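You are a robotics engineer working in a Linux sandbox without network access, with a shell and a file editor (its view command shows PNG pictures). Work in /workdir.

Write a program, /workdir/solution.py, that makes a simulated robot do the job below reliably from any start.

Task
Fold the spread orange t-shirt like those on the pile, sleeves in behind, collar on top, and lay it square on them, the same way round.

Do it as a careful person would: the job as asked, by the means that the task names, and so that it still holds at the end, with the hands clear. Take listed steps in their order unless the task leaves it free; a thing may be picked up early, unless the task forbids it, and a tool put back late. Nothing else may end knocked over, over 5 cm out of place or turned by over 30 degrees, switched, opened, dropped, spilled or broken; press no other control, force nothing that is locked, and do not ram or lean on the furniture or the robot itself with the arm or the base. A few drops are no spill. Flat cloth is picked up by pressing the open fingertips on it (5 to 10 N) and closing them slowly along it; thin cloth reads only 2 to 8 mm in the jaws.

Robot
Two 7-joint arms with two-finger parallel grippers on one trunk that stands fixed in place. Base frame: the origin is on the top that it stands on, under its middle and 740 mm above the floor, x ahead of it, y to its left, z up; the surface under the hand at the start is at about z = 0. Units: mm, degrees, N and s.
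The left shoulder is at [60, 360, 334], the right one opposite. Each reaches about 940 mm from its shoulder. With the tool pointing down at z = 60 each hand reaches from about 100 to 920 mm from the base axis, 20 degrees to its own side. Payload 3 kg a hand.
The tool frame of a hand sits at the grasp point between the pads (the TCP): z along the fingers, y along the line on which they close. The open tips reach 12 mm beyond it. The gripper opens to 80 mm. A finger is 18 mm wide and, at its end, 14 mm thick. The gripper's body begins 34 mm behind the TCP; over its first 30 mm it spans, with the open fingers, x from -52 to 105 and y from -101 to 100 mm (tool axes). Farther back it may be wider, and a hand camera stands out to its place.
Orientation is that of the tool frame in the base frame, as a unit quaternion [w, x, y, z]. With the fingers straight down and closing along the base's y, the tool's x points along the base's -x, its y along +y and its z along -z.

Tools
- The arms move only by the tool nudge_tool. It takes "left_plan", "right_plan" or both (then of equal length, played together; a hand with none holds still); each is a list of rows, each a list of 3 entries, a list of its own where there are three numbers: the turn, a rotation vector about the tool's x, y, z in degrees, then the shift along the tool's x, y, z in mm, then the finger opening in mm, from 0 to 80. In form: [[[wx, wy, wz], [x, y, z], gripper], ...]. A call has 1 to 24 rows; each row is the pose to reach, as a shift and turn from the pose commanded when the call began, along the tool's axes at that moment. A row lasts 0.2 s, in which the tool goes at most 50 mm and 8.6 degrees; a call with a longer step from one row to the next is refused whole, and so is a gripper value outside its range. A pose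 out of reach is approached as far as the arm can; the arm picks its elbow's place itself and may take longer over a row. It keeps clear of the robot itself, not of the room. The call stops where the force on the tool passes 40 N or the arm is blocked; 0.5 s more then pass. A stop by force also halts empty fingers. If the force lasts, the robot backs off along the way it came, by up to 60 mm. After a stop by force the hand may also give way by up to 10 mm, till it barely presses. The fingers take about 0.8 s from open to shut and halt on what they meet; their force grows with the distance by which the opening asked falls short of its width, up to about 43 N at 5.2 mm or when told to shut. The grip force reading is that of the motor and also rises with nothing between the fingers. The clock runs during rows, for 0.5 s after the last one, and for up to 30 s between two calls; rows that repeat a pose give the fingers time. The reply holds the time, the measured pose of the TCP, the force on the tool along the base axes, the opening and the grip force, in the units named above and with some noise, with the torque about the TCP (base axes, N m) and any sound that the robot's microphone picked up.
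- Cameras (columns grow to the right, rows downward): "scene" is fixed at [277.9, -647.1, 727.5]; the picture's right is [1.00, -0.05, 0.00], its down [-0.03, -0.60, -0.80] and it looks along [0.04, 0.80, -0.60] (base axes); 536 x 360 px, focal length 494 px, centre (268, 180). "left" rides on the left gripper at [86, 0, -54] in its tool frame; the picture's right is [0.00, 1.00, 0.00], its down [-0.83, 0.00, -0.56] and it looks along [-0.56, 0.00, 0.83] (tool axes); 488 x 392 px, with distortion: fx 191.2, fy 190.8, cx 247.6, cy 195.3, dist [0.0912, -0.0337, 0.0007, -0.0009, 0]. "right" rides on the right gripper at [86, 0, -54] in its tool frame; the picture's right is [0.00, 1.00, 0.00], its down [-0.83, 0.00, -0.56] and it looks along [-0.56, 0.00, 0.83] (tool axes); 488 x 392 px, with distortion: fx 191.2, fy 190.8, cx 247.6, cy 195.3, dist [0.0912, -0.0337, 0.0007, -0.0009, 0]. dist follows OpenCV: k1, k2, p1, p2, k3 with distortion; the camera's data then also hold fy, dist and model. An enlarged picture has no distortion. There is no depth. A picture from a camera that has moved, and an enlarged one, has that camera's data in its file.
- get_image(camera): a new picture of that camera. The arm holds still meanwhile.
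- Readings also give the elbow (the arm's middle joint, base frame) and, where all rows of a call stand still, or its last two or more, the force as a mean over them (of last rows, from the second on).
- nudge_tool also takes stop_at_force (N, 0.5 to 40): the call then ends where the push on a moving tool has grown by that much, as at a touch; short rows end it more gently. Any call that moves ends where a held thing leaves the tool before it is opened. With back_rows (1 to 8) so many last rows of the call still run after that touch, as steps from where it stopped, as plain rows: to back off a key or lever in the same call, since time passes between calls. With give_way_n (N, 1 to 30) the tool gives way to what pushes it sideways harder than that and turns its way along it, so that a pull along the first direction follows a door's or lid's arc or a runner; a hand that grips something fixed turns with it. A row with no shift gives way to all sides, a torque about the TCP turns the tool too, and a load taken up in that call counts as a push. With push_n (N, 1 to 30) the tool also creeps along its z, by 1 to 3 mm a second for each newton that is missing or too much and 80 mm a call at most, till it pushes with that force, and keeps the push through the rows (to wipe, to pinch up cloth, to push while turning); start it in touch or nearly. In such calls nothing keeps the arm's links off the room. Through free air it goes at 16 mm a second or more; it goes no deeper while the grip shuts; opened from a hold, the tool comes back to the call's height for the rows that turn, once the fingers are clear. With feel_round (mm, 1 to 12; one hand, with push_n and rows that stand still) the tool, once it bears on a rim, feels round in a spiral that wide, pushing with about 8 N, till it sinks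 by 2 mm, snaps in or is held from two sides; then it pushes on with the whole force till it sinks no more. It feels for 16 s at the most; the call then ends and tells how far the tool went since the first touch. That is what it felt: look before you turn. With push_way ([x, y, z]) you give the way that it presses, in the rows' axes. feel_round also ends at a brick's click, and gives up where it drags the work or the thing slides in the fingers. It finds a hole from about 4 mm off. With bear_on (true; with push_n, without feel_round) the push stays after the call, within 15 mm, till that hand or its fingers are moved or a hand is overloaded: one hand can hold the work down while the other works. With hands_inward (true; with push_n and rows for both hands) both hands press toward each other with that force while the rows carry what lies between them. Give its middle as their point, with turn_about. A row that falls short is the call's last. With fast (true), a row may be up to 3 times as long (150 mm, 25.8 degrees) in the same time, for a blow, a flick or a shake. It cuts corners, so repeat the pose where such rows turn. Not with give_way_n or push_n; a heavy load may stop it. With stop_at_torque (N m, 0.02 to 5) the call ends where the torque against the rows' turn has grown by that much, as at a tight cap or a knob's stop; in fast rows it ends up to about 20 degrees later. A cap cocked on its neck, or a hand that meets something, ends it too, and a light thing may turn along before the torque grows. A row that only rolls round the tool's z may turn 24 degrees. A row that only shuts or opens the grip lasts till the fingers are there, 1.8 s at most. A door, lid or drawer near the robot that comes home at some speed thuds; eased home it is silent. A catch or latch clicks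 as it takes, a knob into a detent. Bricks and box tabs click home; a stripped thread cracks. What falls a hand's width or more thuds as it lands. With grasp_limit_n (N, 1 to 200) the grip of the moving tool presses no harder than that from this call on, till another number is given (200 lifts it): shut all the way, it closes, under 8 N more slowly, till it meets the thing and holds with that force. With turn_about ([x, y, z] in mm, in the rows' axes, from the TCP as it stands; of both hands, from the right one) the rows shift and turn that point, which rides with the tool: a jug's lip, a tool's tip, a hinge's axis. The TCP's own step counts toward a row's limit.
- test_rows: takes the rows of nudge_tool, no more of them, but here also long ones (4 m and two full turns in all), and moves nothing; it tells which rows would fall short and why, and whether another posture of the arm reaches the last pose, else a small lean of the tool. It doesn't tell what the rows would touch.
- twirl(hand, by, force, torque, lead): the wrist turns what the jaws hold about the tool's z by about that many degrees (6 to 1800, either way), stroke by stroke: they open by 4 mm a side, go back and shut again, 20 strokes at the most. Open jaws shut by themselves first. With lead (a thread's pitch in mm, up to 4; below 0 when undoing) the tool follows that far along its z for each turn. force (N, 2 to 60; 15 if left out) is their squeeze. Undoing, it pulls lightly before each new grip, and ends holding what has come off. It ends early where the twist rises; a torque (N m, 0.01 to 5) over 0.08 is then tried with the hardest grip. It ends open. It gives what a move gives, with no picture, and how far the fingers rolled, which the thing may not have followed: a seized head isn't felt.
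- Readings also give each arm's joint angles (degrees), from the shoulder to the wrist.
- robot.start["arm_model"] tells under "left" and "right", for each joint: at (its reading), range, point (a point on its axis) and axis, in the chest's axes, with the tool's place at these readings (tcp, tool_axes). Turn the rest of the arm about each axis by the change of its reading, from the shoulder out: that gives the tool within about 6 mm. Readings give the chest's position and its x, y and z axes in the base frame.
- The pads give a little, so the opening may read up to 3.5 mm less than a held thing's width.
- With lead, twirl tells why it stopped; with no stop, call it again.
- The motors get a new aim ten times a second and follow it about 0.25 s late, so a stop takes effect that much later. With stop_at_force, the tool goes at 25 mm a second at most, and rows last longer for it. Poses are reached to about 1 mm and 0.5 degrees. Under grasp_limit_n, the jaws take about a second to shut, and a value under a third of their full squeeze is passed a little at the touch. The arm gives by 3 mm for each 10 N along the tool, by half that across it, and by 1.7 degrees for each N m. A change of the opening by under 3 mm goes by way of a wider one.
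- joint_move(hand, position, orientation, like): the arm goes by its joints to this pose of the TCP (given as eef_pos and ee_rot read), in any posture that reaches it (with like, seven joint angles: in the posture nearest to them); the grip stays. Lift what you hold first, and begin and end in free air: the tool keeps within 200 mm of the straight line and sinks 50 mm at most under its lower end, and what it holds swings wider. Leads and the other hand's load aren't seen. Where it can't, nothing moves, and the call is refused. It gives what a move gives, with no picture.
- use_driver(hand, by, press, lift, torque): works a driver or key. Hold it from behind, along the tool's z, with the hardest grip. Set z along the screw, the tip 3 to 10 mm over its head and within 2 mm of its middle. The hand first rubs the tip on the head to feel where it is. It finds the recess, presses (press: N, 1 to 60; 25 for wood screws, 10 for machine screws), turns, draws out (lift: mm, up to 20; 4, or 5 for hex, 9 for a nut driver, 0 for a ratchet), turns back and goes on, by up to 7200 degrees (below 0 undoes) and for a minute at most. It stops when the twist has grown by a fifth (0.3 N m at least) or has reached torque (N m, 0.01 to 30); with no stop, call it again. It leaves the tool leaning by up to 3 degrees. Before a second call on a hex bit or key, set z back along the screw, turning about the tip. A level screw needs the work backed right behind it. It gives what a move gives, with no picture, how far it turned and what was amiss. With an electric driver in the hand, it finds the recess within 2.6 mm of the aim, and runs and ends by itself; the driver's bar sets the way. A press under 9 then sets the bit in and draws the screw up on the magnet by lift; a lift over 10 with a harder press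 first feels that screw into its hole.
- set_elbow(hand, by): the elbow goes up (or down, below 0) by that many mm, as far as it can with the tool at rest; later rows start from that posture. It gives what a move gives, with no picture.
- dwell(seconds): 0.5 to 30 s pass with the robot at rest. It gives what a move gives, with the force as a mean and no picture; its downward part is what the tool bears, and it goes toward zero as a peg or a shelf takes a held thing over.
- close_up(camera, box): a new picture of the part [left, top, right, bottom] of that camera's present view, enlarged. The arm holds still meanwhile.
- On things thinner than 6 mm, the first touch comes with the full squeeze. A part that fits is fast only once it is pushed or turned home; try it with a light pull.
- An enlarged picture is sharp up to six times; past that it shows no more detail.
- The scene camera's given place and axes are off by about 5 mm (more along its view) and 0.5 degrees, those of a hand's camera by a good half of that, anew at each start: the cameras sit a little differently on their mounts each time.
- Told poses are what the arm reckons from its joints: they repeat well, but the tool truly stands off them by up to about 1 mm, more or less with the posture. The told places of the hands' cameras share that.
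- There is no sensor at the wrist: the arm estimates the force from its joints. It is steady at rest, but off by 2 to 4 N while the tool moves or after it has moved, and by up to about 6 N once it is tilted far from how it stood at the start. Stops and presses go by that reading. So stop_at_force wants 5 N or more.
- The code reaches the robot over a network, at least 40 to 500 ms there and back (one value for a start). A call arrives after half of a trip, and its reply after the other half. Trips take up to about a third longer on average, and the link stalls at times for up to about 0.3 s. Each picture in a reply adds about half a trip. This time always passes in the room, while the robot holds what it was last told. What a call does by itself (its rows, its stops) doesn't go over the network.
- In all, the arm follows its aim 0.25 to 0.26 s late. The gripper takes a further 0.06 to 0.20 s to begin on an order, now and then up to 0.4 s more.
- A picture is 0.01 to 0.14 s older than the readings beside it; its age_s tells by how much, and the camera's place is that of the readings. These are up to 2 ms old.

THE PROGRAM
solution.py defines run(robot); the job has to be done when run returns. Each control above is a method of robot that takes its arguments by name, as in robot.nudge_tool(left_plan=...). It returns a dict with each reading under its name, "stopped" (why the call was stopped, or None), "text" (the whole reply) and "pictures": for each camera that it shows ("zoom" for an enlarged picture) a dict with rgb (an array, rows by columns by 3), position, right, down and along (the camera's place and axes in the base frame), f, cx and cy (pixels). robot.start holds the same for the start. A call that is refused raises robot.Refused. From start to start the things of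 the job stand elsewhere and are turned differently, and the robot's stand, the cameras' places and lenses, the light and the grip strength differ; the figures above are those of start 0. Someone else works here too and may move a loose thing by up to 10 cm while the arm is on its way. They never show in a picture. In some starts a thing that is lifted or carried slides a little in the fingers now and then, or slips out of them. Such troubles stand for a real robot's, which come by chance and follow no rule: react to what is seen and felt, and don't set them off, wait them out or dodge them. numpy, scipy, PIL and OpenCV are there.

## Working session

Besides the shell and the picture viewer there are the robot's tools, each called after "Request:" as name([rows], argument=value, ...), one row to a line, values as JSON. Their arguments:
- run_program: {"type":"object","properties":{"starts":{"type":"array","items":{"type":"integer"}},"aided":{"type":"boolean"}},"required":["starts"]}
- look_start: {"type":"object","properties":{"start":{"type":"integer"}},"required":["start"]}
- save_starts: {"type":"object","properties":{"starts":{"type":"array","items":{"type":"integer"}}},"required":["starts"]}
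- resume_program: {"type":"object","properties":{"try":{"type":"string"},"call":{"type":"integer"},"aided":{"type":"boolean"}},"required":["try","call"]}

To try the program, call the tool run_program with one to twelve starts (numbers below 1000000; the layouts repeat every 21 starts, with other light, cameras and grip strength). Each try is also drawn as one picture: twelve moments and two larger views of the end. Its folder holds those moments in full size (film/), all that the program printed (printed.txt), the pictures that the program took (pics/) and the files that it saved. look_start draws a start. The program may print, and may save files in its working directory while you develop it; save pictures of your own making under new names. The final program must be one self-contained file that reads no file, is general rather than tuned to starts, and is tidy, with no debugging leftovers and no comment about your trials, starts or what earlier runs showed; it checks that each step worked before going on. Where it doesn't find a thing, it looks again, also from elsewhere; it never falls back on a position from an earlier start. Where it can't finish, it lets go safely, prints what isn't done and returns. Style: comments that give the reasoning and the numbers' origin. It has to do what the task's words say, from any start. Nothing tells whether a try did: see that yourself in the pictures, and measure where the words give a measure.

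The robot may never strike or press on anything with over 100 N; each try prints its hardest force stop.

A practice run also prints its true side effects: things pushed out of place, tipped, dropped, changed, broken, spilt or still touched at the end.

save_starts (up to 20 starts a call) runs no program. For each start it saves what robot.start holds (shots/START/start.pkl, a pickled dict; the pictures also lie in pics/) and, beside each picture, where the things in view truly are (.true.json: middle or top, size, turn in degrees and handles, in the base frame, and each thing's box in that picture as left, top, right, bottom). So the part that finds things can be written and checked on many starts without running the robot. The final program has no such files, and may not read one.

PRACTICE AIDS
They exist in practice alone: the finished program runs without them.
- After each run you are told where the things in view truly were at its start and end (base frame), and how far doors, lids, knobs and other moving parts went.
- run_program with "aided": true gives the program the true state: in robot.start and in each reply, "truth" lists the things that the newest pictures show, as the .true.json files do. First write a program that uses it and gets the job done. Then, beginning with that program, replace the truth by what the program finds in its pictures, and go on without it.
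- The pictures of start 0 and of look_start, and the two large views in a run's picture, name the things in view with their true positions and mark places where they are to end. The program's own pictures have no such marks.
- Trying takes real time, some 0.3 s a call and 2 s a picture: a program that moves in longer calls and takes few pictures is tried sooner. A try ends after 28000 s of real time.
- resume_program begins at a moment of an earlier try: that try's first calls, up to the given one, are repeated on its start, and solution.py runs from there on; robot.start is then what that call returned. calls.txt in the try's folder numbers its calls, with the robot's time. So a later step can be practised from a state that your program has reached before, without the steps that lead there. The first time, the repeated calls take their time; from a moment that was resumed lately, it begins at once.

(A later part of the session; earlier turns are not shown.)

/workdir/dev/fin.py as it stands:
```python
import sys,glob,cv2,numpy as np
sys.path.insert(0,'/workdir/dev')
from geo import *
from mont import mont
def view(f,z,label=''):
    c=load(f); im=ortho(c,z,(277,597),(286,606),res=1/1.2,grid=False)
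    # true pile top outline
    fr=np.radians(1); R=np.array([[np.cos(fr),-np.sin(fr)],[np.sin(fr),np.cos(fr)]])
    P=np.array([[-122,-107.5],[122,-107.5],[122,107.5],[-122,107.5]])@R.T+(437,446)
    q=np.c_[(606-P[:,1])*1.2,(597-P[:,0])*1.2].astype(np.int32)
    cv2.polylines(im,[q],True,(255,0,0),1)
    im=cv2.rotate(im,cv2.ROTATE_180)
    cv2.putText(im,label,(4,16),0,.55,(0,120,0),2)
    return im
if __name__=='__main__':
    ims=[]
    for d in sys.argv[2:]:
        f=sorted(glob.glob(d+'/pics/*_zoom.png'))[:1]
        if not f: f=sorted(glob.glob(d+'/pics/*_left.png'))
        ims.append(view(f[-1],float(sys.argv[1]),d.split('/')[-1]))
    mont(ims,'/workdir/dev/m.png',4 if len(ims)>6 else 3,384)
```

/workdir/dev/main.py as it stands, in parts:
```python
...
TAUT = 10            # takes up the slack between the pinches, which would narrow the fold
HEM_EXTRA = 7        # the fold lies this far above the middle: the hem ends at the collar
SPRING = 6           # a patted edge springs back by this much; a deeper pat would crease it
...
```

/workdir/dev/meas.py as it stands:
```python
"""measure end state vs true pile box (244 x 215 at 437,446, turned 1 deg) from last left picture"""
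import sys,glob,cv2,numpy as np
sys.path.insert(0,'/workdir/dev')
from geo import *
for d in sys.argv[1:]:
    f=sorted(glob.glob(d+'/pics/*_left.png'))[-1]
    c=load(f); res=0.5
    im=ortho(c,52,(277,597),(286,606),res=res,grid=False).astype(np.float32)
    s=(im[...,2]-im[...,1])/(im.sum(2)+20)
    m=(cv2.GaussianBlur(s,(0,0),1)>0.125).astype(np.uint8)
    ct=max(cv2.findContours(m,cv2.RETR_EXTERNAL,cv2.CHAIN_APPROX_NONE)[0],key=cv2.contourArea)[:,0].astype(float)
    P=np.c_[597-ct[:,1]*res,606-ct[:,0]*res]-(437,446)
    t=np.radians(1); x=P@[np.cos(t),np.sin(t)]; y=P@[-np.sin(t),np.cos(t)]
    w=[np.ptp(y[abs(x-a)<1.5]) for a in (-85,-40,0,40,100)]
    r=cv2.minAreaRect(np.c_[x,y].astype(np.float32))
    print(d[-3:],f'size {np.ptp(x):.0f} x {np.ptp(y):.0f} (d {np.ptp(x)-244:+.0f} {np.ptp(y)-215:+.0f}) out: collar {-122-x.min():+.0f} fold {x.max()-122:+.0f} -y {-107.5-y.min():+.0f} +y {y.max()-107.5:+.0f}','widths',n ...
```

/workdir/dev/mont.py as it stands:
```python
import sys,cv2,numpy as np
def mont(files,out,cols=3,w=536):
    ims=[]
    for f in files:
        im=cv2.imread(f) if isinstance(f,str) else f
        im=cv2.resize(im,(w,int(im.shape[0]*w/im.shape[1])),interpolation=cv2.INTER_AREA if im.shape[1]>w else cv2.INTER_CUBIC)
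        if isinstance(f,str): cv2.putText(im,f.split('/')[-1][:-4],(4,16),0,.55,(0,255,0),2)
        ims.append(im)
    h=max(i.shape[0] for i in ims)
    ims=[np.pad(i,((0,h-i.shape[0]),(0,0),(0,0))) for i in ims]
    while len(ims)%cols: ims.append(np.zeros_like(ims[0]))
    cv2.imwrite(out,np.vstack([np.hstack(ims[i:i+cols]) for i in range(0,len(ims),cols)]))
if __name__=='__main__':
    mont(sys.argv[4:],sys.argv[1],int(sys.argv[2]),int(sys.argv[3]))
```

Request:
run_program(starts=[3000,3001,3002,3003,3004,3005,3006,3007,3008,3009,3010,3011], aided=false)

```text
start 3000: the program ran to its end; ended at 189 s after 98 calls; force stops 0; side effects: none; picture: runs/047_start3000/film.png
truly, at the start (base frame, mm): spread orange t-shirt middle [361.0, -11.0, 2.0], its own corners (two of the hem, then the upper outer ends) [[88.0, 150.0, 2.0], [116.0, -213.0, 3.0], [509.0, -275.0, 3.0], [466.0, 272.0, 2.0]], the middle of its top edge [584.0, 6.0, 2.0], 100% lying open; folded orange t-shirt middle [437.0, 446.0, 31.0], turned 91.0 degrees; folded orange t-shirt middle [440.0, 442.0, 10.0], turned 89.0 degrees
truly, at the end (base frame, mm): spread orange t-shirt middle [449.0, 447.0, 52.0], its own corners (two of the hem, then the upper outer ends) [[309.0, 370.0, 54.0], [321.0, 480.0, 53.0], [399.0, 417.0, 47.0], [424.0, 498.0, 55.0]], the middle of its top edge [339.0, 443.0, 56.0], 28% lying open; folded orange t-shirt middle [437.0, 446.0, 31.0], turned 91.0 degrees; folded orange t-shirt middle [440.0, 442.0, 10.0], turned 89.0 degrees
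The shirt lies folded on the pile.

start 3001: the program ran to its end; ended at 189 s after 97 calls; force stops 0; side effects: none; picture: runs/047_start3001/film.png
truly, at the start (base frame, mm): spread orange t-shirt middle [320.0, -53.0, 2.0], its own corners (two of the hem, then the upper outer ends) [[87.0, 162.0, 2.0], [38.0, -200.0, 3.0], [409.0, -342.0, 2.0], [482.0, 202.0, 2.0]], the middle of its top edge [542.0, -83.0, 2.0], 100% lying open; folded orange t-shirt middle [437.0, 446.0, 31.0], turned 91.0 degrees; folded orange t-shirt middle [440.0, 442.0, 10.0], turned 89.0 degrees
truly, at the end (base frame, mm): spread orange t-shirt middle [440.0, 448.0, 52.0], its own corners (two of the hem, then the upper outer ends) [[316.0, 370.0, 50.0], [318.0, 476.0, 52.0], [385.0, 440.0, 47.0], [398.0, 457.0, 65.0]], the middle of its top edge [326.0, 455.0, 49.0], 28% lying open; folded orange t-shirt middle [438.0, 448.0, 31.0], turned 91.0 degrees; folded orange t-shirt middle [441.0, 444.0, 10.0], turned 88.0 degrees
The shirt lies folded on the pile.

start 3002: the program ran to its end; ended at 187 s after 99 calls; force stops 0; side effects: none; picture: runs/047_start3002/film.png
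truly, at the start (base frame, mm): spread orange t-shirt middle [309.0, -82.0, 2.0], its own corners (two of the hem, then the upper outer ends) [[78.0, 136.0, 2.0], [26.0, -225.0, 3.0], [395.0, -372.0, 2.0], [474.0, 171.0, 3.0]], the middle of its top edge [531.0, -115.0, 2.0], 100% lying open; folded orange t-shirt middle [437.0, 446.0, 31.0], turned 91.0 degrees; folded orange t-shirt middle [440.0, 442.0, 10.0], turned 89.0 degrees
truly, at the end (base frame, mm): spread orange t-shirt middle [447.0, 448.0, 53.0], its own corners (two of the hem, then the upper outer ends) [[314.0, 389.0, 51.0], [319.0, 486.0, 52.0], [403.0, 442.0, 48.0], [416.0, 491.0, 57.0]], the middle of its top edge [333.0, 448.0, 55.0], 27% lying open
The shirt lies folded on the pile.

start 3003: the program ran to its end; ended at 184 s after 98 calls; force stops 0; side effects: none; picture: runs/047_start3003/film.png
truly, at the start (base frame, mm): spread orange t-shirt middle [355.0, -4.0, 2.0], its own corners (two of the hem, then the upper outer ends) [[80.0, 153.0, 2.0], [113.0, -210.0, 3.0], [507.0, -266.0, 3.0], [456.0, 281.0, 3.0]], the middle of its top edge [578.0, 17.0, 2.0], 100% lying open; folded orange t-shirt middle [437.0, 446.0, 31.0], turned 91.0 degrees; folded orange t-shirt middle [440.0, 442.0, 10.0], turned 89.0 degrees
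truly, at the end (base frame, mm): spread orange t-shirt middle [441.0, 451.0, 52.0], its own corners (two of the hem, then the upper outer ends) [[310.0, 400.0, 49.0], [314.0, 490.0, 53.0], [390.0, 438.0, 48.0], [403.0, 498.0, 55.0]], the middle of its top edge [329.0, 458.0, 54.0], 28% lying open; folded orange t-shirt middle [437.0, 446.0, 31.0], turned 91.0 degrees; folded orange t-shirt middle [440.0, 442.0, 10.0], turned 89.0 degrees
The shirt lies folded on the pile.

start 3004: the program ran to its end; ended at 178 s after 101 calls; force stops 0; side effects: none; picture: runs/047_start3004/film.png
truly, at the start (base frame, mm): spread orange t-shirt middle [309.0, -90.0, 2.0], its own corners (two of the hem, then the upper outer ends) [[81.0, 130.0, 2.0], [24.0, -230.0, 3.0], [391.0, -381.0, 3.0], [477.0, 161.0, 3.0]], the middle of its top edge [530.0, -125.0, 2.0], 100% lying open; folded orange t-shirt middle [437.0, 446.0, 31.0], turned 91.0 degrees; folded orange t-shirt middle [440.0, 442.0, 10.0], turned 89.0 degrees
truly, at the end (base frame, mm): spread orange t-shirt middle [447.0, 446.0, 53.0], its own corners (two of the hem, then the upper outer ends) [[317.0, 378.0, 52.0], [322.0, 481.0, 49.0], [411.0, 409.0, 47.0], [402.0, 483.0, 55.0]], the middle of its top edge [335.0, 437.0, 56.0], 28% lying open; folded orange t-shirt middle [437.0, 446.0, 31.0], turned 91.0 degrees; folded orange t-shirt middle [440.0, 442.0, 10.0], turned 89.0 degrees
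The shirt lies folded on the pile.

start 3005: the program ran to its end; ended at 165 s after 96 calls; force stops 0; side effects: none; picture: runs/047_start3005/film.png
truly, at the start (base frame, mm): spread orange t-shirt middle [322.0, -18.0, 2.0], its own corners (two of the hem, then the upper outer ends) [[46.0, 138.0, 2.0], [81.0, -225.0, 3.0], [475.0, -279.0, 3.0], [421.0, 267.0, 3.0]], the middle of its top edge [545.0, 4.0, 2.0], 100% lying open; folded orange t-shirt middle [437.0, 446.0, 31.0], turned 91.0 degrees; folded orange t-shirt middle [440.0, 442.0, 10.0], turned 89.0 degrees
truly, at the end (base frame, mm): spread orange t-shirt middle [441.0, 443.0, 52.0], its own corners (two of the hem, then the upper outer ends) [[316.0, 372.0, 54.0], [314.0, 478.0, 54.0], [395.0, 409.0, 47.0], [399.0, 464.0, 54.0]], the middle of its top edge [329.0, 449.0, 53.0], 29% lying open; folded orange t-shirt middle [437.0, 446.0, 31.0], turned 91.0 degrees; folded orange t-shirt middle [440.0, 442.0, 10.0], turned 89.0 degrees
The shirt lies folded on the pile.

start 3006: the program ran to its end; ended at 160 s after 86 calls; force stops 0; side effects: none; picture: runs/047_start3006/film.png
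truly, at the start (base frame, mm): spread orange t-shirt middle [376.0, -28.0, 2.0], its own corners (two of the hem, then the upper outer ends) [[99.0, 126.0, 2.0], [137.0, -237.0, 3.0], [531.0, -288.0, 3.0], [473.0, 258.0, 3.0]], the middle of its top edge [599.0, -5.0, 2.0], 100% lying open; folded orange t-shirt middle [437.0, 446.0, 31.0], turned 91.0 degrees; folded orange t-shirt middle [440.0, 442.0, 10.0], turned 89.0 degrees
truly, at the end (base frame, mm): spread orange t-shirt middle [450.0, 447.0, 53.0], its own corners (two of the hem, then the upper outer ends) [[316.0, 398.0, 52.0], [322.0, 477.0, 52.0], [392.0, 462.0, 53.0], [424.0, 487.0, 61.0]], the middle of its top edge [339.0, 438.0, 55.0], 28% lying open; folded orange t-shirt middle [437.0, 446.0, 31.0], turned 91.0 degrees; folded orange t-shirt middle [440.0, 442.0, 10.0], turned 89.0 degrees
The shirt lies folded on the pile.

start 3007: the program ran to its end; ended at 186 s after 98 calls; force stops 0; side effects: none; picture: runs/047_start3007/film.png
truly, at the start (base frame, mm): spread orange t-shirt middle [319.0, -55.0, 2.0], its own corners (two of the hem, then the upper outer ends) [[50.0, 112.0, 2.0], [70.0, -252.0, 3.0], [461.0, -322.0, 3.0], [430.0, 226.0, 3.0]], the middle of its top edge [543.0, -43.0, 2.0], 100% lying open; folded orange t-shirt middle [437.0, 446.0, 31.0], turned 91.0 degrees; folded orange t-shirt middle [440.0, 442.0, 10.0], turned 89.0 degrees
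truly, at the end (base frame, mm): spread orange t-shirt middle [444.0, 443.0, 52.0], its own corners (two of the hem, then the upper outer ends) [[312.0, 367.0, 55.0], [319.0, 474.0, 53.0], [398.0, 407.0, 46.0], [407.0, 483.0, 55.0]], the middle of its top edge [331.0, 447.0, 48.0], 28% lying open
The shirt lies folded on the pile.

start 3008: the program ran to its end; ended at 171 s after 96 calls; force stops 0; side effects: none; picture: runs/047_start3008/film.png
truly, at the start (base frame, mm): spread orange t-shirt middle [366.0, -11.0, 2.0], its own corners (two of the hem, then the upper outer ends) [[80.0, 128.0, 2.0], [139.0, -232.0, 3.0], [535.0, -261.0, 3.0], [447.0, 281.0, 3.0]], the middle of its top edge [587.0, 25.0, 2.0], 100% lying open; folded orange t-shirt middle [437.0, 446.0, 31.0], turned 91.0 degrees; folded orange t-shirt middle [440.0, 442.0, 10.0], turned 89.0 degrees
truly, at the end (base frame, mm): spread orange t-shirt middle [446.0, 446.0, 53.0], its own corners (two of the hem, then the upper outer ends) [[312.0, 366.0, 48.0], [321.0, 486.0, 56.0], [397.0, 452.0, 47.0], [422.0, 495.0, 56.0]], the middle of its top edge [333.0, 452.0, 54.0], 28% lying open; folded orange t-shirt middle [437.0, 446.0, 31.0], turned 91.0 degrees; folded orange t-shirt middle [440.0, 442.0, 10.0], turned 89.0 degrees
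The shirt lies folded on the pile.

start 3009: the program ran to its end; ended at 169 s after 92 calls; force stops 0; side effects: none; picture: runs/047_start3009/film.png
truly, at the start (base frame, mm): spread orange t-shirt middle [311.0, -55.0, 2.0], its own corners (two of the hem, then the upper outer ends) [[57.0, 135.0, 2.0], [46.0, -229.0, 3.0], [429.0, -334.0, 3.0], [446.0, 215.0, 3.0]], the middle of its top edge [535.0, -62.0, 2.0], 100% lying open; folded orange t-shirt middle [437.0, 446.0, 31.0], turned 91.0 degrees; folded orange t-shirt middle [440.0, 442.0, 10.0], turned 89.0 degrees
truly, at the end (base frame, mm): spread orange t-shirt middle [448.0, 447.0, 54.0], its own corners (two of the hem, then the upper outer ends) [[317.0, 361.0, 50.0], [318.0, 480.0, 50.0], [397.0, 430.0, 46.0], [423.0, 474.0, 54.0]], the middle of its top edge [331.0, 448.0, 54.0], 27% lying open; folded orange t-shirt middle [437.0, 446.0, 31.0], turned 91.0 degrees; folded orange t-shirt middle [440.0, 442.0, 10.0], turned 89.0 degrees
The shirt lies folded on the pile.

start 3010: the program ran to its end; ended at 176 s after 96 calls; force stops 0; side effects: none; picture: runs/047_start3010/film.png
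truly, at the start (base frame, mm): spread orange t-shirt middle [366.0, -12.0, 2.0], its own corners (two of the hem, then the upper outer ends) [[98.0, 158.0, 2.0], [115.0, -206.0, 3.0], [506.0, -280.0, 3.0], [480.0, 268.0, 3.0]], the middle of its top edge [590.0, -1.0, 2.0], 100% lying open; folded orange t-shirt middle [437.0, 446.0, 31.0], turned 91.0 degrees; folded orange t-shirt middle [440.0, 442.0, 10.0], turned 89.0 degrees
truly, at the end (base frame, mm): spread orange t-shirt middle [443.0, 450.0, 52.0], its own corners (two of the hem, then the upper outer ends) [[315.0, 395.0, 55.0], [316.0, 480.0, 52.0], [398.0, 407.0, 57.0], [407.0, 494.0, 55.0]], the middle of its top edge [330.0, 457.0, 49.0], 28% lying open; folded orange t-shirt middle [437.0, 446.0, 31.0], turned 91.0 degrees; folded orange t-shirt middle [440.0, 442.0, 10.0], turned 89.0 degrees
The shirt lies folded on the pile.

start 3011: the program ran to its end; ended at 186 s after 101 calls; force stops 0; side effects: none; picture: runs/047_start3011/film.png
truly, at the start (base frame, mm): spread orange t-shirt middle [307.0, -22.0, 2.0], its own corners (two of the hem, then the upper outer ends) [[49.0, 162.0, 2.0], [46.0, -203.0, 3.0], [432.0, -297.0, 3.0], [436.0, 251.0, 3.0]], the middle of its top edge [531.0, -24.0, 2.0], 100% lying open; folded orange t-shirt middle [437.0, 446.0, 31.0], turned 91.0 degrees; folded orange t-shirt middle [440.0, 442.0, 10.0], turned 89.0 degrees
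truly, at the end (base frame, mm): spread orange t-shirt middle [450.0, 451.0, 53.0], its own corners (two of the hem, then the upper outer ends) [[317.0, 392.0, 49.0], [321.0, 486.0, 54.0], [397.0, 440.0, 47.0], [402.0, 462.0, 63.0]], the middle of its top edge [338.0, 463.0, 55.0], 28% lying open; folded orange t-shirt middle [437.0, 446.0, 31.0], turned 91.0 degrees; folded orange t-shirt middle [440.0, 442.0, 10.0], turned 89.0 degrees
The shirt lies folded on the pile.
```

```bash
cd /workdir; python3 dev/fin.py 52 runs/047_start*; python3 dev/meas.py runs/047_start*
```

```text
000 size 258 x 222 (d +14 +7) out: collar +13 fold +1 -y -1 +y +8 widths [216 219 219 211 200] minrect [222. 257.] 89.0
001 size 249 x 219 (d +5 +4) out: collar +4 fold +1 -y +3 +y +2 widths [215 218 211 203 191] minrect [219. 249.] 89.0
002 size 247 x 216 (d +3 +1) out: collar +2 fold +2 -y -5 +y +6 widths [212 213 212 208 193] minrect [248. 215.] 0.5
003 size 244 x 215 (d +0 -0) out: collar -0 fold +0 -y -8 +y +8 widths [208 212 210 203 192] minrect [215. 242.] 87.9
004 size 252 x 230 (d +8 +15) out: collar +3 fold +5 -y +13 +y +2 widths [216 222 218 208 198] minrect [230. 252.] 89.5
005 size 247 x 225 (d +3 +10) out: collar +1 fold +2 -y +10 +y +0 widths [210 222 220 213 202] minrect [245. 225.] 0.8
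006 size 248 x 217 (d +4 +2) out: collar -1 fold +4 -y +3 +y -1 widths [210 215 209 204 197] minrect [216. 247.] 87.4
007 size 248 x 221 (d +4 +6) out: collar -2 fold +5 -y +9 +y -3 widths [214 220 212 203 194] minrect [221. 245.] 88.4
008 size 251 x 218 (d +7 +3) out: collar +4 fold +3 -y +1 +y +2 widths [214 212 209 200 195] minrect [220. 246.] 87.1
009 size 255 x 226 (d +11 +11) out: collar +1 fold +10 -y +7 +y +4 widths [225 220 209 198 193] minrect [255. 226.] 0.0
010 size 245 x 212 (d +1 -3) out: collar -3 fold +3 -y -3 +y +0 widths [207 208 206 201 194] minrect [213. 243.] 89.0
011 size 250 x 220 (d +6 +5) out: collar -2 fold +7 -y -4 +y +9 widths [207 217 216 211 202] minrect [220. 249.] 89.8
```

View /workdir/dev/m.png

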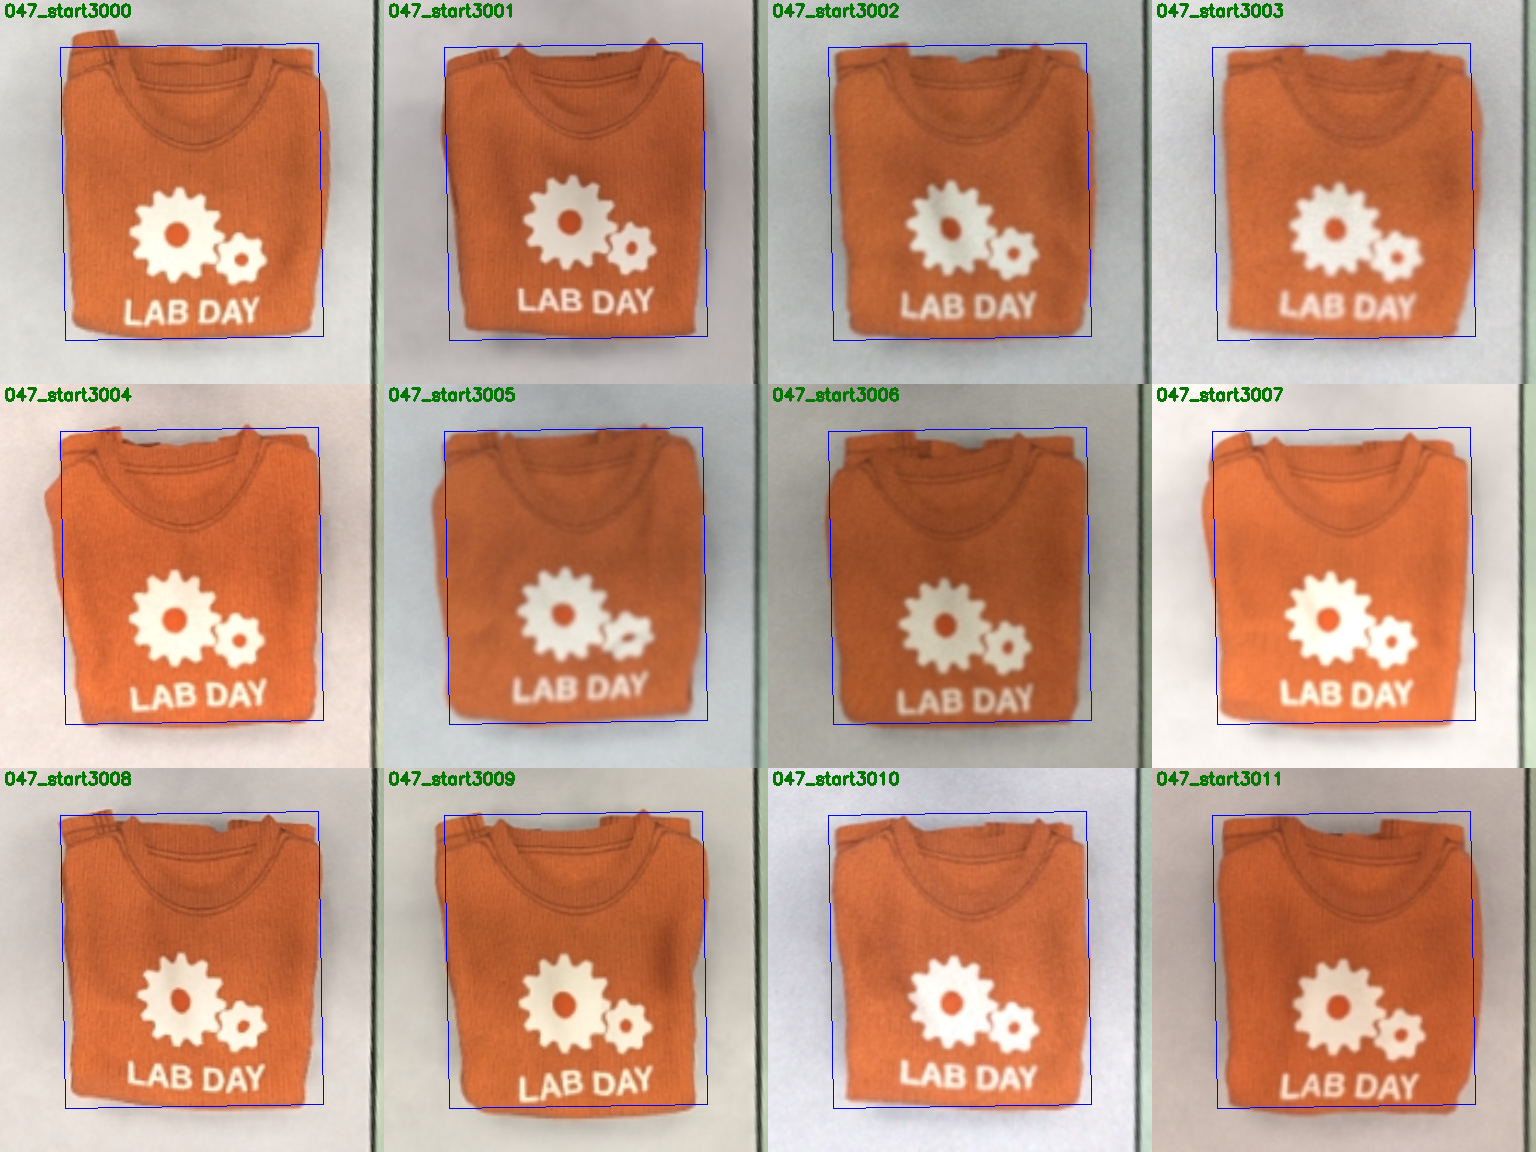

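```bash
cd /workdir && cp solution.py dev/final_v7.py && sed -i 's/^HEM_EXTRA = 7 /HEM_EXTRA = 6 /' dev/main.py && cp dev/main.py solution.py && diff dev/final_v7.py solution.py
```

```text
81c81
< HEM_EXTRA = 7        # the fold lies this far above the middle: the hem ends at the collar
---
> HEM_EXTRA = 6        # the fold lies this far above the middle: the hem ends at the collar
```

Request:
run_program(starts=[4000,4001,4002,4003,4004,4005,4006,4007,4008,4009,4010,4011], aided=false)

```text
start 4000: the program ran to its end; ended at 190 s after 101 calls; force stops 0; side effects: none; picture: runs/048_start4000/film.png
truly, at the start (base frame, mm): spread orange t-shirt middle [343.0, -13.0, 2.0], its own corners (two of the hem, then the upper outer ends) [[75.0, 157.0, 2.0], [93.0, -207.0, 3.0], [483.0, -280.0, 3.0], [456.0, 268.0, 3.0]], the middle of its top edge [567.0, -2.0, 2.0], 100% lying open; folded orange t-shirt middle [437.0, 446.0, 31.0], turned 91.0 degrees; folded orange t-shirt middle [440.0, 442.0, 10.0], turned 89.0 degrees
truly, at the end (base frame, mm): spread orange t-shirt middle [446.0, 444.0, 53.0], its own corners (two of the hem, then the upper outer ends) [[320.0, 372.0, 51.0], [318.0, 476.0, 51.0], [397.0, 412.0, 49.0], [407.0, 485.0, 55.0]], the middle of its top edge [330.0, 439.0, 51.0], 27% lying open
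The shirt lies folded on the pile.

start 4001: the program ran to its end; ended at 200 s after 98 calls; force stops 0; side effects: none; picture: runs/048_start4001/film.png
truly, at the start (base frame, mm): spread orange t-shirt middle [295.0, -31.0, 2.0], its own corners (two of the hem, then the upper outer ends) [[40.0, 157.0, 2.0], [31.0, -207.0, 3.0], [415.0, -309.0, 3.0], [428.0, 240.0, 3.0]], the middle of its top edge [519.0, -37.0, 2.0], 100% lying open; folded orange t-shirt middle [437.0, 446.0, 31.0], turned 91.0 degrees; folded orange t-shirt middle [440.0, 442.0, 10.0], turned 89.0 degrees
truly, at the end (base frame, mm): spread orange t-shirt middle [446.0, 444.0, 53.0], its own corners (two of the hem, then the upper outer ends) [[323.0, 371.0, 54.0], [316.0, 483.0, 52.0], [404.0, 437.0, 46.0], [423.0, 443.0, 59.0]], the middle of its top edge [330.0, 449.0, 49.0], 27% lying open; folded orange t-shirt middle [437.0, 446.0, 31.0], turned 91.0 degrees; folded orange t-shirt middle [440.0, 442.0, 10.0], turned 89.0 degrees
The shirt lies folded on the pile.

start 4002: the program ran to its end; ended at 203 s after 99 calls; force stops 0; side effects: none; picture: runs/048_start4002/film.png
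truly, at the start (base frame, mm): spread orange t-shirt middle [354.0, 7.0, 2.0], its own corners (two of the hem, then the upper outer ends) [[77.0, 162.0, 2.0], [114.0, -201.0, 3.0], [508.0, -253.0, 3.0], [452.0, 293.0, 3.0]], the middle of its top edge [577.0, 30.0, 2.0], 100% lying open; folded orange t-shirt middle [437.0, 446.0, 31.0], turned 91.0 degrees; folded orange t-shirt middle [440.0, 442.0, 10.0], turned 89.0 degrees
truly, at the end (base frame, mm): spread orange t-shirt middle [447.0, 450.0, 53.0], its own corners (two of the hem, then the upper outer ends) [[318.0, 370.0, 51.0], [323.0, 479.0, 52.0], [409.0, 405.0, 47.0], [419.0, 486.0, 54.0]], the middle of its top edge [332.0, 456.0, 51.0], 28% lying open; folded orange t-shirt middle [437.0, 446.0, 31.0], turned 91.0 degrees; folded orange t-shirt middle [440.0, 442.0, 10.0], turned 89.0 degrees
The shirt lies folded on the pile.

start 4003: the program ran to its end; ended at 179 s after 100 calls; force stops 0; side effects: none; picture: runs/048_start4003/film.png
truly, at the start (base frame, mm): spread orange t-shirt middle [327.0, 1.0, 2.0], its own corners (two of the hem, then the upper outer ends) [[39.0, 135.0, 2.0], [103.0, -224.0, 3.0], [499.0, -248.0, 3.0], [404.0, 293.0, 3.0]], the middle of its top edge [548.0, 39.0, 2.0], 100% lying open; folded orange t-shirt middle [437.0, 446.0, 31.0], turned 91.0 degrees; folded orange t-shirt middle [440.0, 442.0, 10.0], turned 89.0 degrees
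truly, at the end (base frame, mm): spread orange t-shirt middle [443.0, 449.0, 52.0], its own corners (two of the hem, then the upper outer ends) [[317.0, 398.0, 52.0], [316.0, 490.0, 52.0], [395.0, 413.0, 47.0], [406.0, 479.0, 55.0]], the middle of its top edge [328.0, 460.0, 54.0], 28% lying open; folded orange t-shirt middle [437.0, 446.0, 31.0], turned 91.0 degrees; folded orange t-shirt middle [440.0, 443.0, 10.0], turned 89.0 degrees
The shirt lies folded on the pile.

start 4004: the program ran to its end; ended at 202 s after 96 calls; force stops 0; side effects: none; picture: runs/048_start4004/film.png
truly, at the start (base frame, mm): spread orange t-shirt middle [308.0, -31.0, 2.0], its own corners (two of the hem, then the upper outer ends) [[52.0, 156.0, 2.0], [45.0, -208.0, 3.0], [429.0, -308.0, 3.0], [440.0, 241.0, 3.0]], the middle of its top edge [532.0, -35.0, 2.0], 100% lying open; folded orange t-shirt middle [437.0, 446.0, 31.0], turned 91.0 degrees; folded orange t-shirt middle [440.0, 442.0, 10.0], turned 89.0 degrees
truly, at the end (base frame, mm): spread orange t-shirt middle [446.0, 445.0, 52.0], its own corners (two of the hem, then the upper outer ends) [[326.0, 379.0, 52.0], [320.0, 479.0, 52.0], [402.0, 412.0, 47.0], [407.0, 468.0, 55.0]], the middle of its top edge [330.0, 449.0, 49.0], 28% lying open; folded orange t-shirt middle [437.0, 446.0, 31.0], turned 91.0 degrees; folded orange t-shirt middle [440.0, 442.0, 10.0], turned 89.0 degrees
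The shirt lies folded on the pile.

start 4005: the program ran to its end; ended at 190 s after 101 calls; force stops 0; side effects: none; picture: runs/048_start4005/film.png
truly, at the start (base frame, mm): spread orange t-shirt middle [304.0, -60.0, 2.0], its own corners (two of the hem, then the upper outer ends) [[38.0, 113.0, 2.0], [51.0, -251.0, 3.0], [441.0, -329.0, 3.0], [421.0, 219.0, 3.0]], the middle of its top edge [528.0, -51.0, 2.0], 100% lying open; folded orange t-shirt middle [437.0, 446.0, 31.0], turned 91.0 degrees; folded orange t-shirt middle [440.0, 442.0, 10.0], turned 89.0 degrees
truly, at the end (base frame, mm): spread orange t-shirt middle [443.0, 445.0, 53.0], its own corners (two of the hem, then the upper outer ends) [[311.0, 382.0, 43.0], [317.0, 481.0, 52.0], [392.0, 417.0, 49.0], [404.0, 481.0, 55.0]], the middle of its top edge [329.0, 446.0, 50.0], 28% lying open; folded orange t-shirt middle [437.0, 446.0, 31.0], turned 91.0 degrees; folded orange t-shirt middle [440.0, 442.0, 10.0], turned 89.0 degrees
The shirt lies folded on the pile.

start 4006: the program ran to its end; ended at 185 s after 101 calls; force stops 0; side effects: none; picture: runs/048_start4006/film.png
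truly, at the start (base frame, mm): spread orange t-shirt middle [375.0, -5.0, 2.0], its own corners (two of the hem, then the upper outer ends) [[94.0, 142.0, 2.0], [141.0, -219.0, 3.0], [536.0, -260.0, 3.0], [465.0, 284.0, 3.0]], the middle of its top edge [597.0, 24.0, 2.0], 100% lying open; folded orange t-shirt middle [437.0, 446.0, 31.0], turned 91.0 degrees
truly, at the end (base frame, mm): spread orange t-shirt middle [449.0, 446.0, 52.0], its own corners (two of the hem, then the upper outer ends) [[322.0, 375.0, 53.0], [324.0, 479.0, 50.0], [394.0, 456.0, 47.0], [409.0, 471.0, 62.0]], the middle of its top edge [334.0, 452.0, 49.0], 28% lying open; folded orange t-shirt middle [438.0, 447.0, 31.0], turned 91.0 degrees; folded orange t-shirt middle [440.0, 443.0, 10.0], turned 88.0 degrees
The shirt lies folded on the pile.

start 4007: the program ran to its end; ended at 160 s after 86 calls; force stops 0; side effects: none; picture: runs/048_start4007/film.png
truly, at the start (base frame, mm): spread orange t-shirt middle [340.0, -64.0, 2.0], its own corners (two of the hem, then the upper outer ends) [[94.0, 137.0, 2.0], [68.0, -227.0, 3.0], [447.0, -346.0, 3.0], [486.0, 201.0, 3.0]], the middle of its top edge [563.0, -80.0, 2.0], 100% lying open; folded orange t-shirt middle [437.0, 446.0, 31.0], turned 91.0 degrees; folded orange t-shirt middle [440.0, 442.0, 10.0], turned 89.0 degrees
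truly, at the end (base frame, mm): spread orange t-shirt middle [441.0, 447.0, 53.0], its own corners (two of the hem, then the upper outer ends) [[320.0, 371.0, 54.0], [314.0, 485.0, 51.0], [388.0, 442.0, 47.0], [406.0, 484.0, 55.0]], the middle of its top edge [325.0, 454.0, 52.0], 27% lying open; folded orange t-shirt middle [437.0, 446.0, 31.0], turned 91.0 degrees; folded orange t-shirt middle [440.0, 442.0, 10.0], turned 89.0 degrees
The shirt lies folded on the pile.

start 4008: the program ran to its end; ended at 208 s after 97 calls; force stops 0; side effects: none; picture: runs/048_start4008/film.png
truly, at the start (base frame, mm): spread orange t-shirt middle [361.0, -11.0, 2.0], its own corners (two of the hem, then the upper outer ends) [[88.0, 150.0, 2.0], [116.0, -213.0, 3.0], [509.0, -275.0, 3.0], [466.0, 272.0, 2.0]], the middle of its top edge [584.0, 6.0, 2.0], 100% lying open; folded orange t-shirt middle [437.0, 446.0, 31.0], turned 91.0 degrees; folded orange t-shirt middle [440.0, 442.0, 10.0], turned 89.0 degrees
truly, at the end (base frame, mm): spread orange t-shirt middle [441.0, 448.0, 52.0], its own corners (two of the hem, then the upper outer ends) [[317.0, 400.0, 52.0], [314.0, 474.0, 53.0], [393.0, 413.0, 49.0], [388.0, 470.0, 54.0]], the middle of its top edge [329.0, 450.0, 50.0], 28% lying open
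The shirt lies folded on the pile.

start 4009: the program ran to its end; ended at 180 s after 98 calls; force stops 0; side effects: none; picture: runs/048_start4009/film.png
truly, at the start (base frame, mm): spread orange t-shirt middle [320.0, -53.0, 2.0], its own corners (two of the hem, then the upper outer ends) [[87.0, 162.0, 2.0], [38.0, -200.0, 3.0], [409.0, -342.0, 2.0], [482.0, 202.0, 2.0]], the middle of its top edge [542.0, -83.0, 2.0], 100% lying open; folded orange t-shirt middle [437.0, 446.0, 31.0], turned 91.0 degrees; folded orange t-shirt middle [440.0, 442.0, 10.0], turned 89.0 degrees
truly, at the end (base frame, mm): spread orange t-shirt middle [449.0, 446.0, 53.0], its own corners (two of the hem, then the upper outer ends) [[324.0, 366.0, 51.0], [313.0, 491.0, 49.0], [400.0, 453.0, 51.0], [417.0, 493.0, 55.0]], the middle of its top edge [334.0, 454.0, 54.0], 28% lying open; folded orange t-shirt middle [439.0, 450.0, 31.0], turned 90.0 degrees; folded orange t-shirt middle [441.0, 447.0, 10.0], turned 87.0 degrees
The shirt lies folded on the pile.

start 4010: the program ran to its end; ended at 164 s after 89 calls; force stops 0; side effects: none; picture: runs/048_start4010/film.png
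truly, at the start (base frame, mm): spread orange t-shirt middle [309.0, -82.0, 2.0], its own corners (two of the hem, then the upper outer ends) [[78.0, 136.0, 2.0], [26.0, -225.0, 3.0], [395.0, -372.0, 2.0], [474.0, 171.0, 3.0]], the middle of its top edge [531.0, -115.0, 2.0], 100% lying open; folded orange t-shirt middle [437.0, 446.0, 31.0], turned 91.0 degrees; folded orange t-shirt middle [440.0, 442.0, 10.0], turned 89.0 degrees
truly, at the end (base frame, mm): spread orange t-shirt middle [447.0, 449.0, 54.0], its own corners (two of the hem, then the upper outer ends) [[318.0, 392.0, 50.0], [323.0, 483.0, 52.0], [393.0, 463.0, 55.0], [419.0, 494.0, 55.0]], the middle of its top edge [334.0, 447.0, 56.0], 27% lying open; folded orange t-shirt middle [437.0, 446.0, 31.0], turned 91.0 degrees; folded orange t-shirt middle [440.0, 442.0, 10.0], turned 89.0 degrees
The shirt lies folded on the pile.

start 4011: the program ran to its end; ended at 174 s after 99 calls; force stops 0; side effects: none; picture: runs/048_start4011/film.png
truly, at the start (base frame, mm): spread orange t-shirt middle [355.0, -4.0, 2.0], its own corners (two of the hem, then the upper outer ends) [[80.0, 153.0, 2.0], [113.0, -210.0, 3.0], [507.0, -266.0, 3.0], [456.0, 281.0, 3.0]], the middle of its top edge [578.0, 17.0, 2.0], 100% lying open; folded orange t-shirt middle [437.0, 446.0, 31.0], turned 91.0 degrees; folded orange t-shirt middle [440.0, 442.0, 10.0], turned 89.0 degrees
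truly, at the end (base frame, mm): spread orange t-shirt middle [442.0, 449.0, 52.0], its own corners (two of the hem, then the upper outer ends) [[312.0, 363.0, 57.0], [320.0, 485.0, 51.0], [387.0, 447.0, 49.0], [399.0, 455.0, 52.0]], the middle of its top edge [326.0, 459.0, 52.0], 29% lying open
The shirt lies folded on the pile.
```

Request:
run_program(starts=[4012,4013,4014,4015,4016,4017,4018,4019,4020], aided=false)

```text
start 4012: the program ran to its end; ended at 223 s after 100 calls; force stops 0; side effects: none; picture: runs/049_start4012/film.png
truly, at the start (base frame, mm): spread orange t-shirt middle [309.0, -90.0, 2.0], its own corners (two of the hem, then the upper outer ends) [[81.0, 130.0, 2.0], [24.0, -230.0, 3.0], [391.0, -381.0, 3.0], [477.0, 161.0, 3.0]], the middle of its top edge [530.0, -125.0, 2.0], 100% lying open; folded orange t-shirt middle [437.0, 446.0, 31.0], turned 91.0 degrees; folded orange t-shirt middle [440.0, 442.0, 10.0], turned 89.0 degrees
truly, at the end (base frame, mm): spread orange t-shirt middle [445.0, 446.0, 52.0], its own corners (two of the hem, then the upper outer ends) [[318.0, 372.0, 51.0], [316.0, 483.0, 51.0], [416.0, 399.0, 47.0], [413.0, 491.0, 55.0]], the middle of its top edge [329.0, 454.0, 49.0], 28% lying open; folded orange t-shirt middle [438.0, 446.0, 31.0], turned 92.0 degrees; folded orange t-shirt middle [441.0, 442.0, 10.0], turned 89.0 degrees
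The shirt lies folded on the pile.

start 4013: the program ran to its end; ended at 183 s after 98 calls; force stops 0; side effects: none; picture: runs/049_start4013/film.png
truly, at the start (base frame, mm): spread orange t-shirt middle [322.0, -18.0, 2.0], its own corners (two of the hem, then the upper outer ends) [[46.0, 138.0, 2.0], [81.0, -225.0, 3.0], [475.0, -279.0, 3.0], [421.0, 267.0, 3.0]], the middle of its top edge [545.0, 4.0, 2.0], 100% lying open; folded orange t-shirt middle [437.0, 446.0, 31.0], turned 91.0 degrees; folded orange t-shirt middle [440.0, 442.0, 10.0], turned 89.0 degrees
truly, at the end (base frame, mm): spread orange t-shirt middle [448.0, 442.0, 52.0], its own corners (two of the hem, then the upper outer ends) [[327.0, 374.0, 53.0], [323.0, 472.0, 53.0], [403.0, 401.0, 48.0], [413.0, 471.0, 55.0]], the middle of its top edge [333.0, 452.0, 49.0], 28% lying open; folded orange t-shirt middle [437.0, 446.0, 31.0], turned 91.0 degrees; folded orange t-shirt middle [440.0, 442.0, 10.0], turned 89.0 degrees
The shirt lies folded on the pile.

start 4014: the program ran to its end; ended at 154 s after 90 calls; force stops 0; side effects: none; picture: runs/049_start4014/film.png
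truly, at the start (base frame, mm): spread orange t-shirt middle [376.0, -28.0, 2.0], its own corners (two of the hem, then the upper outer ends) [[99.0, 126.0, 2.0], [137.0, -237.0, 3.0], [531.0, -288.0, 3.0], [473.0, 258.0, 3.0]], the middle of its top edge [599.0, -5.0, 2.0], 100% lying open
truly, at the end (base frame, mm): spread orange t-shirt middle [444.0, 448.0, 53.0], its own corners (two of the hem, then the upper outer ends) [[314.0, 388.0, 51.0], [319.0, 480.0, 52.0], [394.0, 445.0, 47.0], [408.0, 488.0, 55.0]], the middle of its top edge [329.0, 453.0, 55.0], 27% lying open
The shirt lies folded on the pile.

start 4015: the program ran to its end; ended at 177 s after 103 calls; force stops 0; side effects: none; picture: runs/049_start4015/film.png
truly, at the start (base frame, mm): spread orange t-shirt middle [319.0, -55.0, 2.0], its own corners (two of the hem, then the upper outer ends) [[50.0, 112.0, 2.0], [70.0, -252.0, 3.0], [461.0, -322.0, 3.0], [430.0, 226.0, 3.0]], the middle of its top edge [543.0, -43.0, 2.0], 100% lying open; folded orange t-shirt middle [437.0, 446.0, 31.0], turned 91.0 degrees; folded orange t-shirt middle [440.0, 442.0, 10.0], turned 89.0 degrees
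truly, at the end (base frame, mm): spread orange t-shirt middle [449.0, 446.0, 53.0], its own corners (two of the hem, then the upper outer ends) [[329.0, 394.0, 53.0], [323.0, 477.0, 50.0], [401.0, 463.0, 50.0], [401.0, 474.0, 58.0]], the middle of its top edge [331.0, 462.0, 55.0], 28% lying open
The shirt lies folded on the pile.

start 4016: the program ran to its end; ended at 176 s after 95 calls; force stops 0; side effects: none; picture: runs/049_start4016/film.png
truly, at the start (base frame, mm): spread orange t-shirt middle [366.0, -11.0, 2.0], its own corners (two of the hem, then the upper outer ends) [[80.0, 128.0, 2.0], [139.0, -232.0, 3.0], [535.0, -261.0, 3.0], [447.0, 281.0, 3.0]], the middle of its top edge [587.0, 25.0, 2.0], 100% lying open; folded orange t-shirt middle [437.0, 446.0, 31.0], turned 91.0 degrees; folded orange t-shirt middle [440.0, 442.0, 10.0], turned 89.0 degrees
truly, at the end (base frame, mm): spread orange t-shirt middle [439.0, 447.0, 52.0], its own corners (two of the hem, then the upper outer ends) [[314.0, 389.0, 52.0], [314.0, 483.0, 52.0], [390.0, 400.0, 51.0], [404.0, 498.0, 55.0]], the middle of its top edge [323.0, 454.0, 49.0], 28% lying open; folded orange t-shirt middle [437.0, 446.0, 31.0], turned 91.0 degrees; folded orange t-shirt middle [440.0, 442.0, 10.0], turned 89.0 degrees
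The shirt lies folded on the pile.

start 4017: the program ran to its end; ended at 174 s after 100 calls; force stops 0; side effects: none; picture: runs/049_start4017/film.png
truly, at the start (base frame, mm): spread orange t-shirt middle [311.0, -55.0, 2.0], its own corners (two of the hem, then the upper outer ends) [[57.0, 135.0, 2.0], [46.0, -229.0, 3.0], [429.0, -334.0, 3.0], [446.0, 215.0, 3.0]], the middle of its top edge [535.0, -62.0, 2.0], 100% lying open; folded orange t-shirt middle [437.0, 446.0, 31.0], turned 91.0 degrees; folded orange t-shirt middle [440.0, 442.0, 10.0], turned 89.0 degrees
truly, at the end (base frame, mm): spread orange t-shirt middle [448.0, 447.0, 52.0], its own corners (two of the hem, then the upper outer ends) [[326.0, 366.0, 53.0], [322.0, 474.0, 51.0], [391.0, 437.0, 47.0], [407.0, 454.0, 58.0]], the middle of its top edge [334.0, 457.0, 50.0], 28% lying open; folded orange t-shirt middle [439.0, 450.0, 31.0], turned 90.0 degrees; folded orange t-shirt middle [442.0, 447.0, 10.0], turned 88.0 degrees
The shirt lies folded on the pile.

start 4018: the program ran to its end; ended at 183 s after 99 calls; force stops 0; side effects: none; picture: runs/049_start4018/film.png
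truly, at the start (base frame, mm): spread orange t-shirt middle [366.0, -12.0, 2.0], its own corners (two of the hem, then the upper outer ends) [[98.0, 158.0, 2.0], [115.0, -206.0, 3.0], [506.0, -280.0, 3.0], [480.0, 268.0, 3.0]], the middle of its top edge [590.0, -1.0, 2.0], 100% lying open; folded orange t-shirt middle [437.0, 446.0, 31.0], turned 91.0 degrees; folded orange t-shirt middle [440.0, 442.0, 10.0], turned 89.0 degrees
truly, at the end (base frame, mm): spread orange t-shirt middle [446.0, 445.0, 53.0], its own corners (two of the hem, then the upper outer ends) [[312.0, 376.0, 47.0], [320.0, 477.0, 50.0], [389.0, 451.0, 49.0], [404.0, 464.0, 62.0]], the middle of its top edge [334.0, 430.0, 59.0], 28% lying open; folded orange t-shirt middle [438.0, 444.0, 31.0], turned 92.0 degrees; folded orange t-shirt middle [441.0, 440.0, 10.0], turned 89.0 degrees
The shirt lies folded on the pile.

start 4019: the program ran to its end; ended at 189 s after 97 calls; force stops 0; side effects: none; picture: runs/049_start4019/film.png
truly, at the start (base frame, mm): spread orange t-shirt middle [307.0, -22.0, 2.0], its own corners (two of the hem, then the upper outer ends) [[49.0, 162.0, 2.0], [46.0, -203.0, 3.0], [432.0, -297.0, 3.0], [436.0, 251.0, 3.0]], the middle of its top edge [531.0, -24.0, 2.0], 100% lying open; folded orange t-shirt middle [437.0, 446.0, 31.0], turned 91.0 degrees; folded orange t-shirt middle [440.0, 442.0, 10.0], turned 89.0 degrees
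truly, at the end (base frame, mm): spread orange t-shirt middle [444.0, 448.0, 53.0], its own corners (two of the hem, then the upper outer ends) [[316.0, 378.0, 55.0], [317.0, 479.0, 51.0], [395.0, 443.0, 46.0], [406.0, 480.0, 55.0]], the middle of its top edge [328.0, 452.0, 52.0], 28% lying open
The shirt lies folded on the pile.

start 4020: the program ran to its end; ended at 180 s after 98 calls; force stops 0; side effects: none; picture: runs/049_start4020/film.png
truly, at the start (base frame, mm): spread orange t-shirt middle [302.0, -63.0, 2.0], its own corners (two of the hem, then the upper outer ends) [[60.0, 143.0, 2.0], [27.0, -220.0, 3.0], [403.0, -348.0, 3.0], [454.0, 199.0, 3.0]], the middle of its top edge [525.0, -84.0, 2.0], 100% lying open
truly, at the end (base frame, mm): spread orange t-shirt middle [452.0, 460.0, 56.0], its own corners (two of the hem, then the upper outer ends) [[345.0, 425.0, 43.0], [323.0, 531.0, 48.0], [400.0, 439.0, 50.0], [413.0, 458.0, 76.0]], the middle of its top edge [337.0, 457.0, 49.0], 27% lying open; folded orange t-shirt middle [437.0, 446.0, 31.0], turned 91.0 degrees; folded orange t-shirt middle [440.0, 442.0, 10.0], turned 89.0 degrees
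The shirt lies folded on the pile.
```

```bash
cd /workdir; python3 dev/fin.py 52 runs/048_start*; cp dev/m.png dev/m2.png; python3 dev/fin.py 52 runs/049_start*; python3 dev/meas.py runs/04[89]_start*
```

```text
000 size 253 x 223 (d +9 +8) out: collar +4 fold +5 -y +7 +y +1 widths [219 219 212 203 198] minrect [248. 222.] 3.5
001 size 247 x 216 (d +3 +1) out: collar +3 fold +0 -y +5 +y -3 widths [214 211 208 202 197] minrect [245. 215.] 1.5
002 size 247 x 220 (d +3 +5) out: collar +2 fold +1 -y +1 +y +4 widths [218 214 212 204 191] minrect [220. 246.] 89.0
003 size 250 x 221 (d +6 +6) out: collar +3 fold +3 -y -4 +y +10 widths [213 217 215 212 202] minrect [221. 247.] 87.8
004 size 251 x 225 (d +7 +10) out: collar +3 fold +4 -y +7 +y +3 widths [220 221 220 214 205] minrect [249. 226.] 1.8
005 size 248 x 226 (d +4 +11) out: collar +7 fold -3 -y +6 +y +5 widths [224 221 216 204 200] minrect [226. 247.] 89.7
006 size 252 x 226 (d +8 +11) out: collar +1 fold +8 -y +4 +y +7 widths [218 219 220 211 203] minrect [226. 252.] 89.0
007 size 245 x 222 (d +1 +7) out: collar +3 fold -2 -y +3 +y +4 widths [221 218 213 209 201] minrect [244. 221.] 0.7
008 size 245 x 219 (d +1 +4) out: collar +4 fold -3 -y +2 +y +2 widths [208 213 212 202 190] minrect [241. 218.] 3.2
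009 size 252 x 221 (d +8 +6) out: collar +0 fold +8 -y +4 +y +2 widths [212 219 213 205 197] minrect [250. 221.] 4.1
010 size 243 x 217 (d -1 +2) out: collar -6 fold +5 -y -4 +y +5 widths [215 216 210 205 202] minrect [217. 242.] 89.5
011 size 250 x 231 (d +6 +16) out: collar +5 fold +1 -y +9 +y +7 widths [224 227 222 215 207] minrect [231. 250.] 89.6
012 size 243 x 219 (d -1 +4) out: collar +3 fold -4 -y +3 +y +1 widths [212 216 211 199 195] minrect [219. 242.] 89.0
013 size 247 x 220 (d +3 +5) out: collar -6 fold +9 -y +9 +y -4 widths [215 218 216 211 199] minrect [247. 220.] 0.5
014 size 245 x 213 (d +1 -2) out: collar +2 fold -1 -y -4 +y +2 widths [212 211 203 196 191] minrect [212. 244.] 89.0
015 size 250 x 220 (d +6 +5) out: collar +4 fold +2 -y +4 +y +1 widths [216 215 209 204 200] minrect [220. 249.] 89.0
016 size 244 x 215 (d -0 -0) out: collar +7 fold -8 -y -3 +y +3 widths [212 209 206 199 189] minrect [244. 215.] 0.1
017 size 250 x 221 (d +6 +6) out: collar +2 fold +4 -y +1 +y +5 widths [216 218 214 206 198] minrect [248. 221.] 1.3
018 size 251 x 223 (d +7 +8) out: collar +3 fold +5 -y +8 +y +0 widths [212 220 221 213 199] minrect [223. 251.] 89.5
019 size 248 x 217 (d +4 +2) out: collar +7 fold -2 -y +4 +y -2 widths [212 213 213 204 196] minrect [217. 246.] 88.8
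020 size 245 x 226 (d +1 +11) out: collar -4 fold +5 -y -1 +y +12 widths [212 222 220 213 206] minrect [226. 244.] 87.5
```

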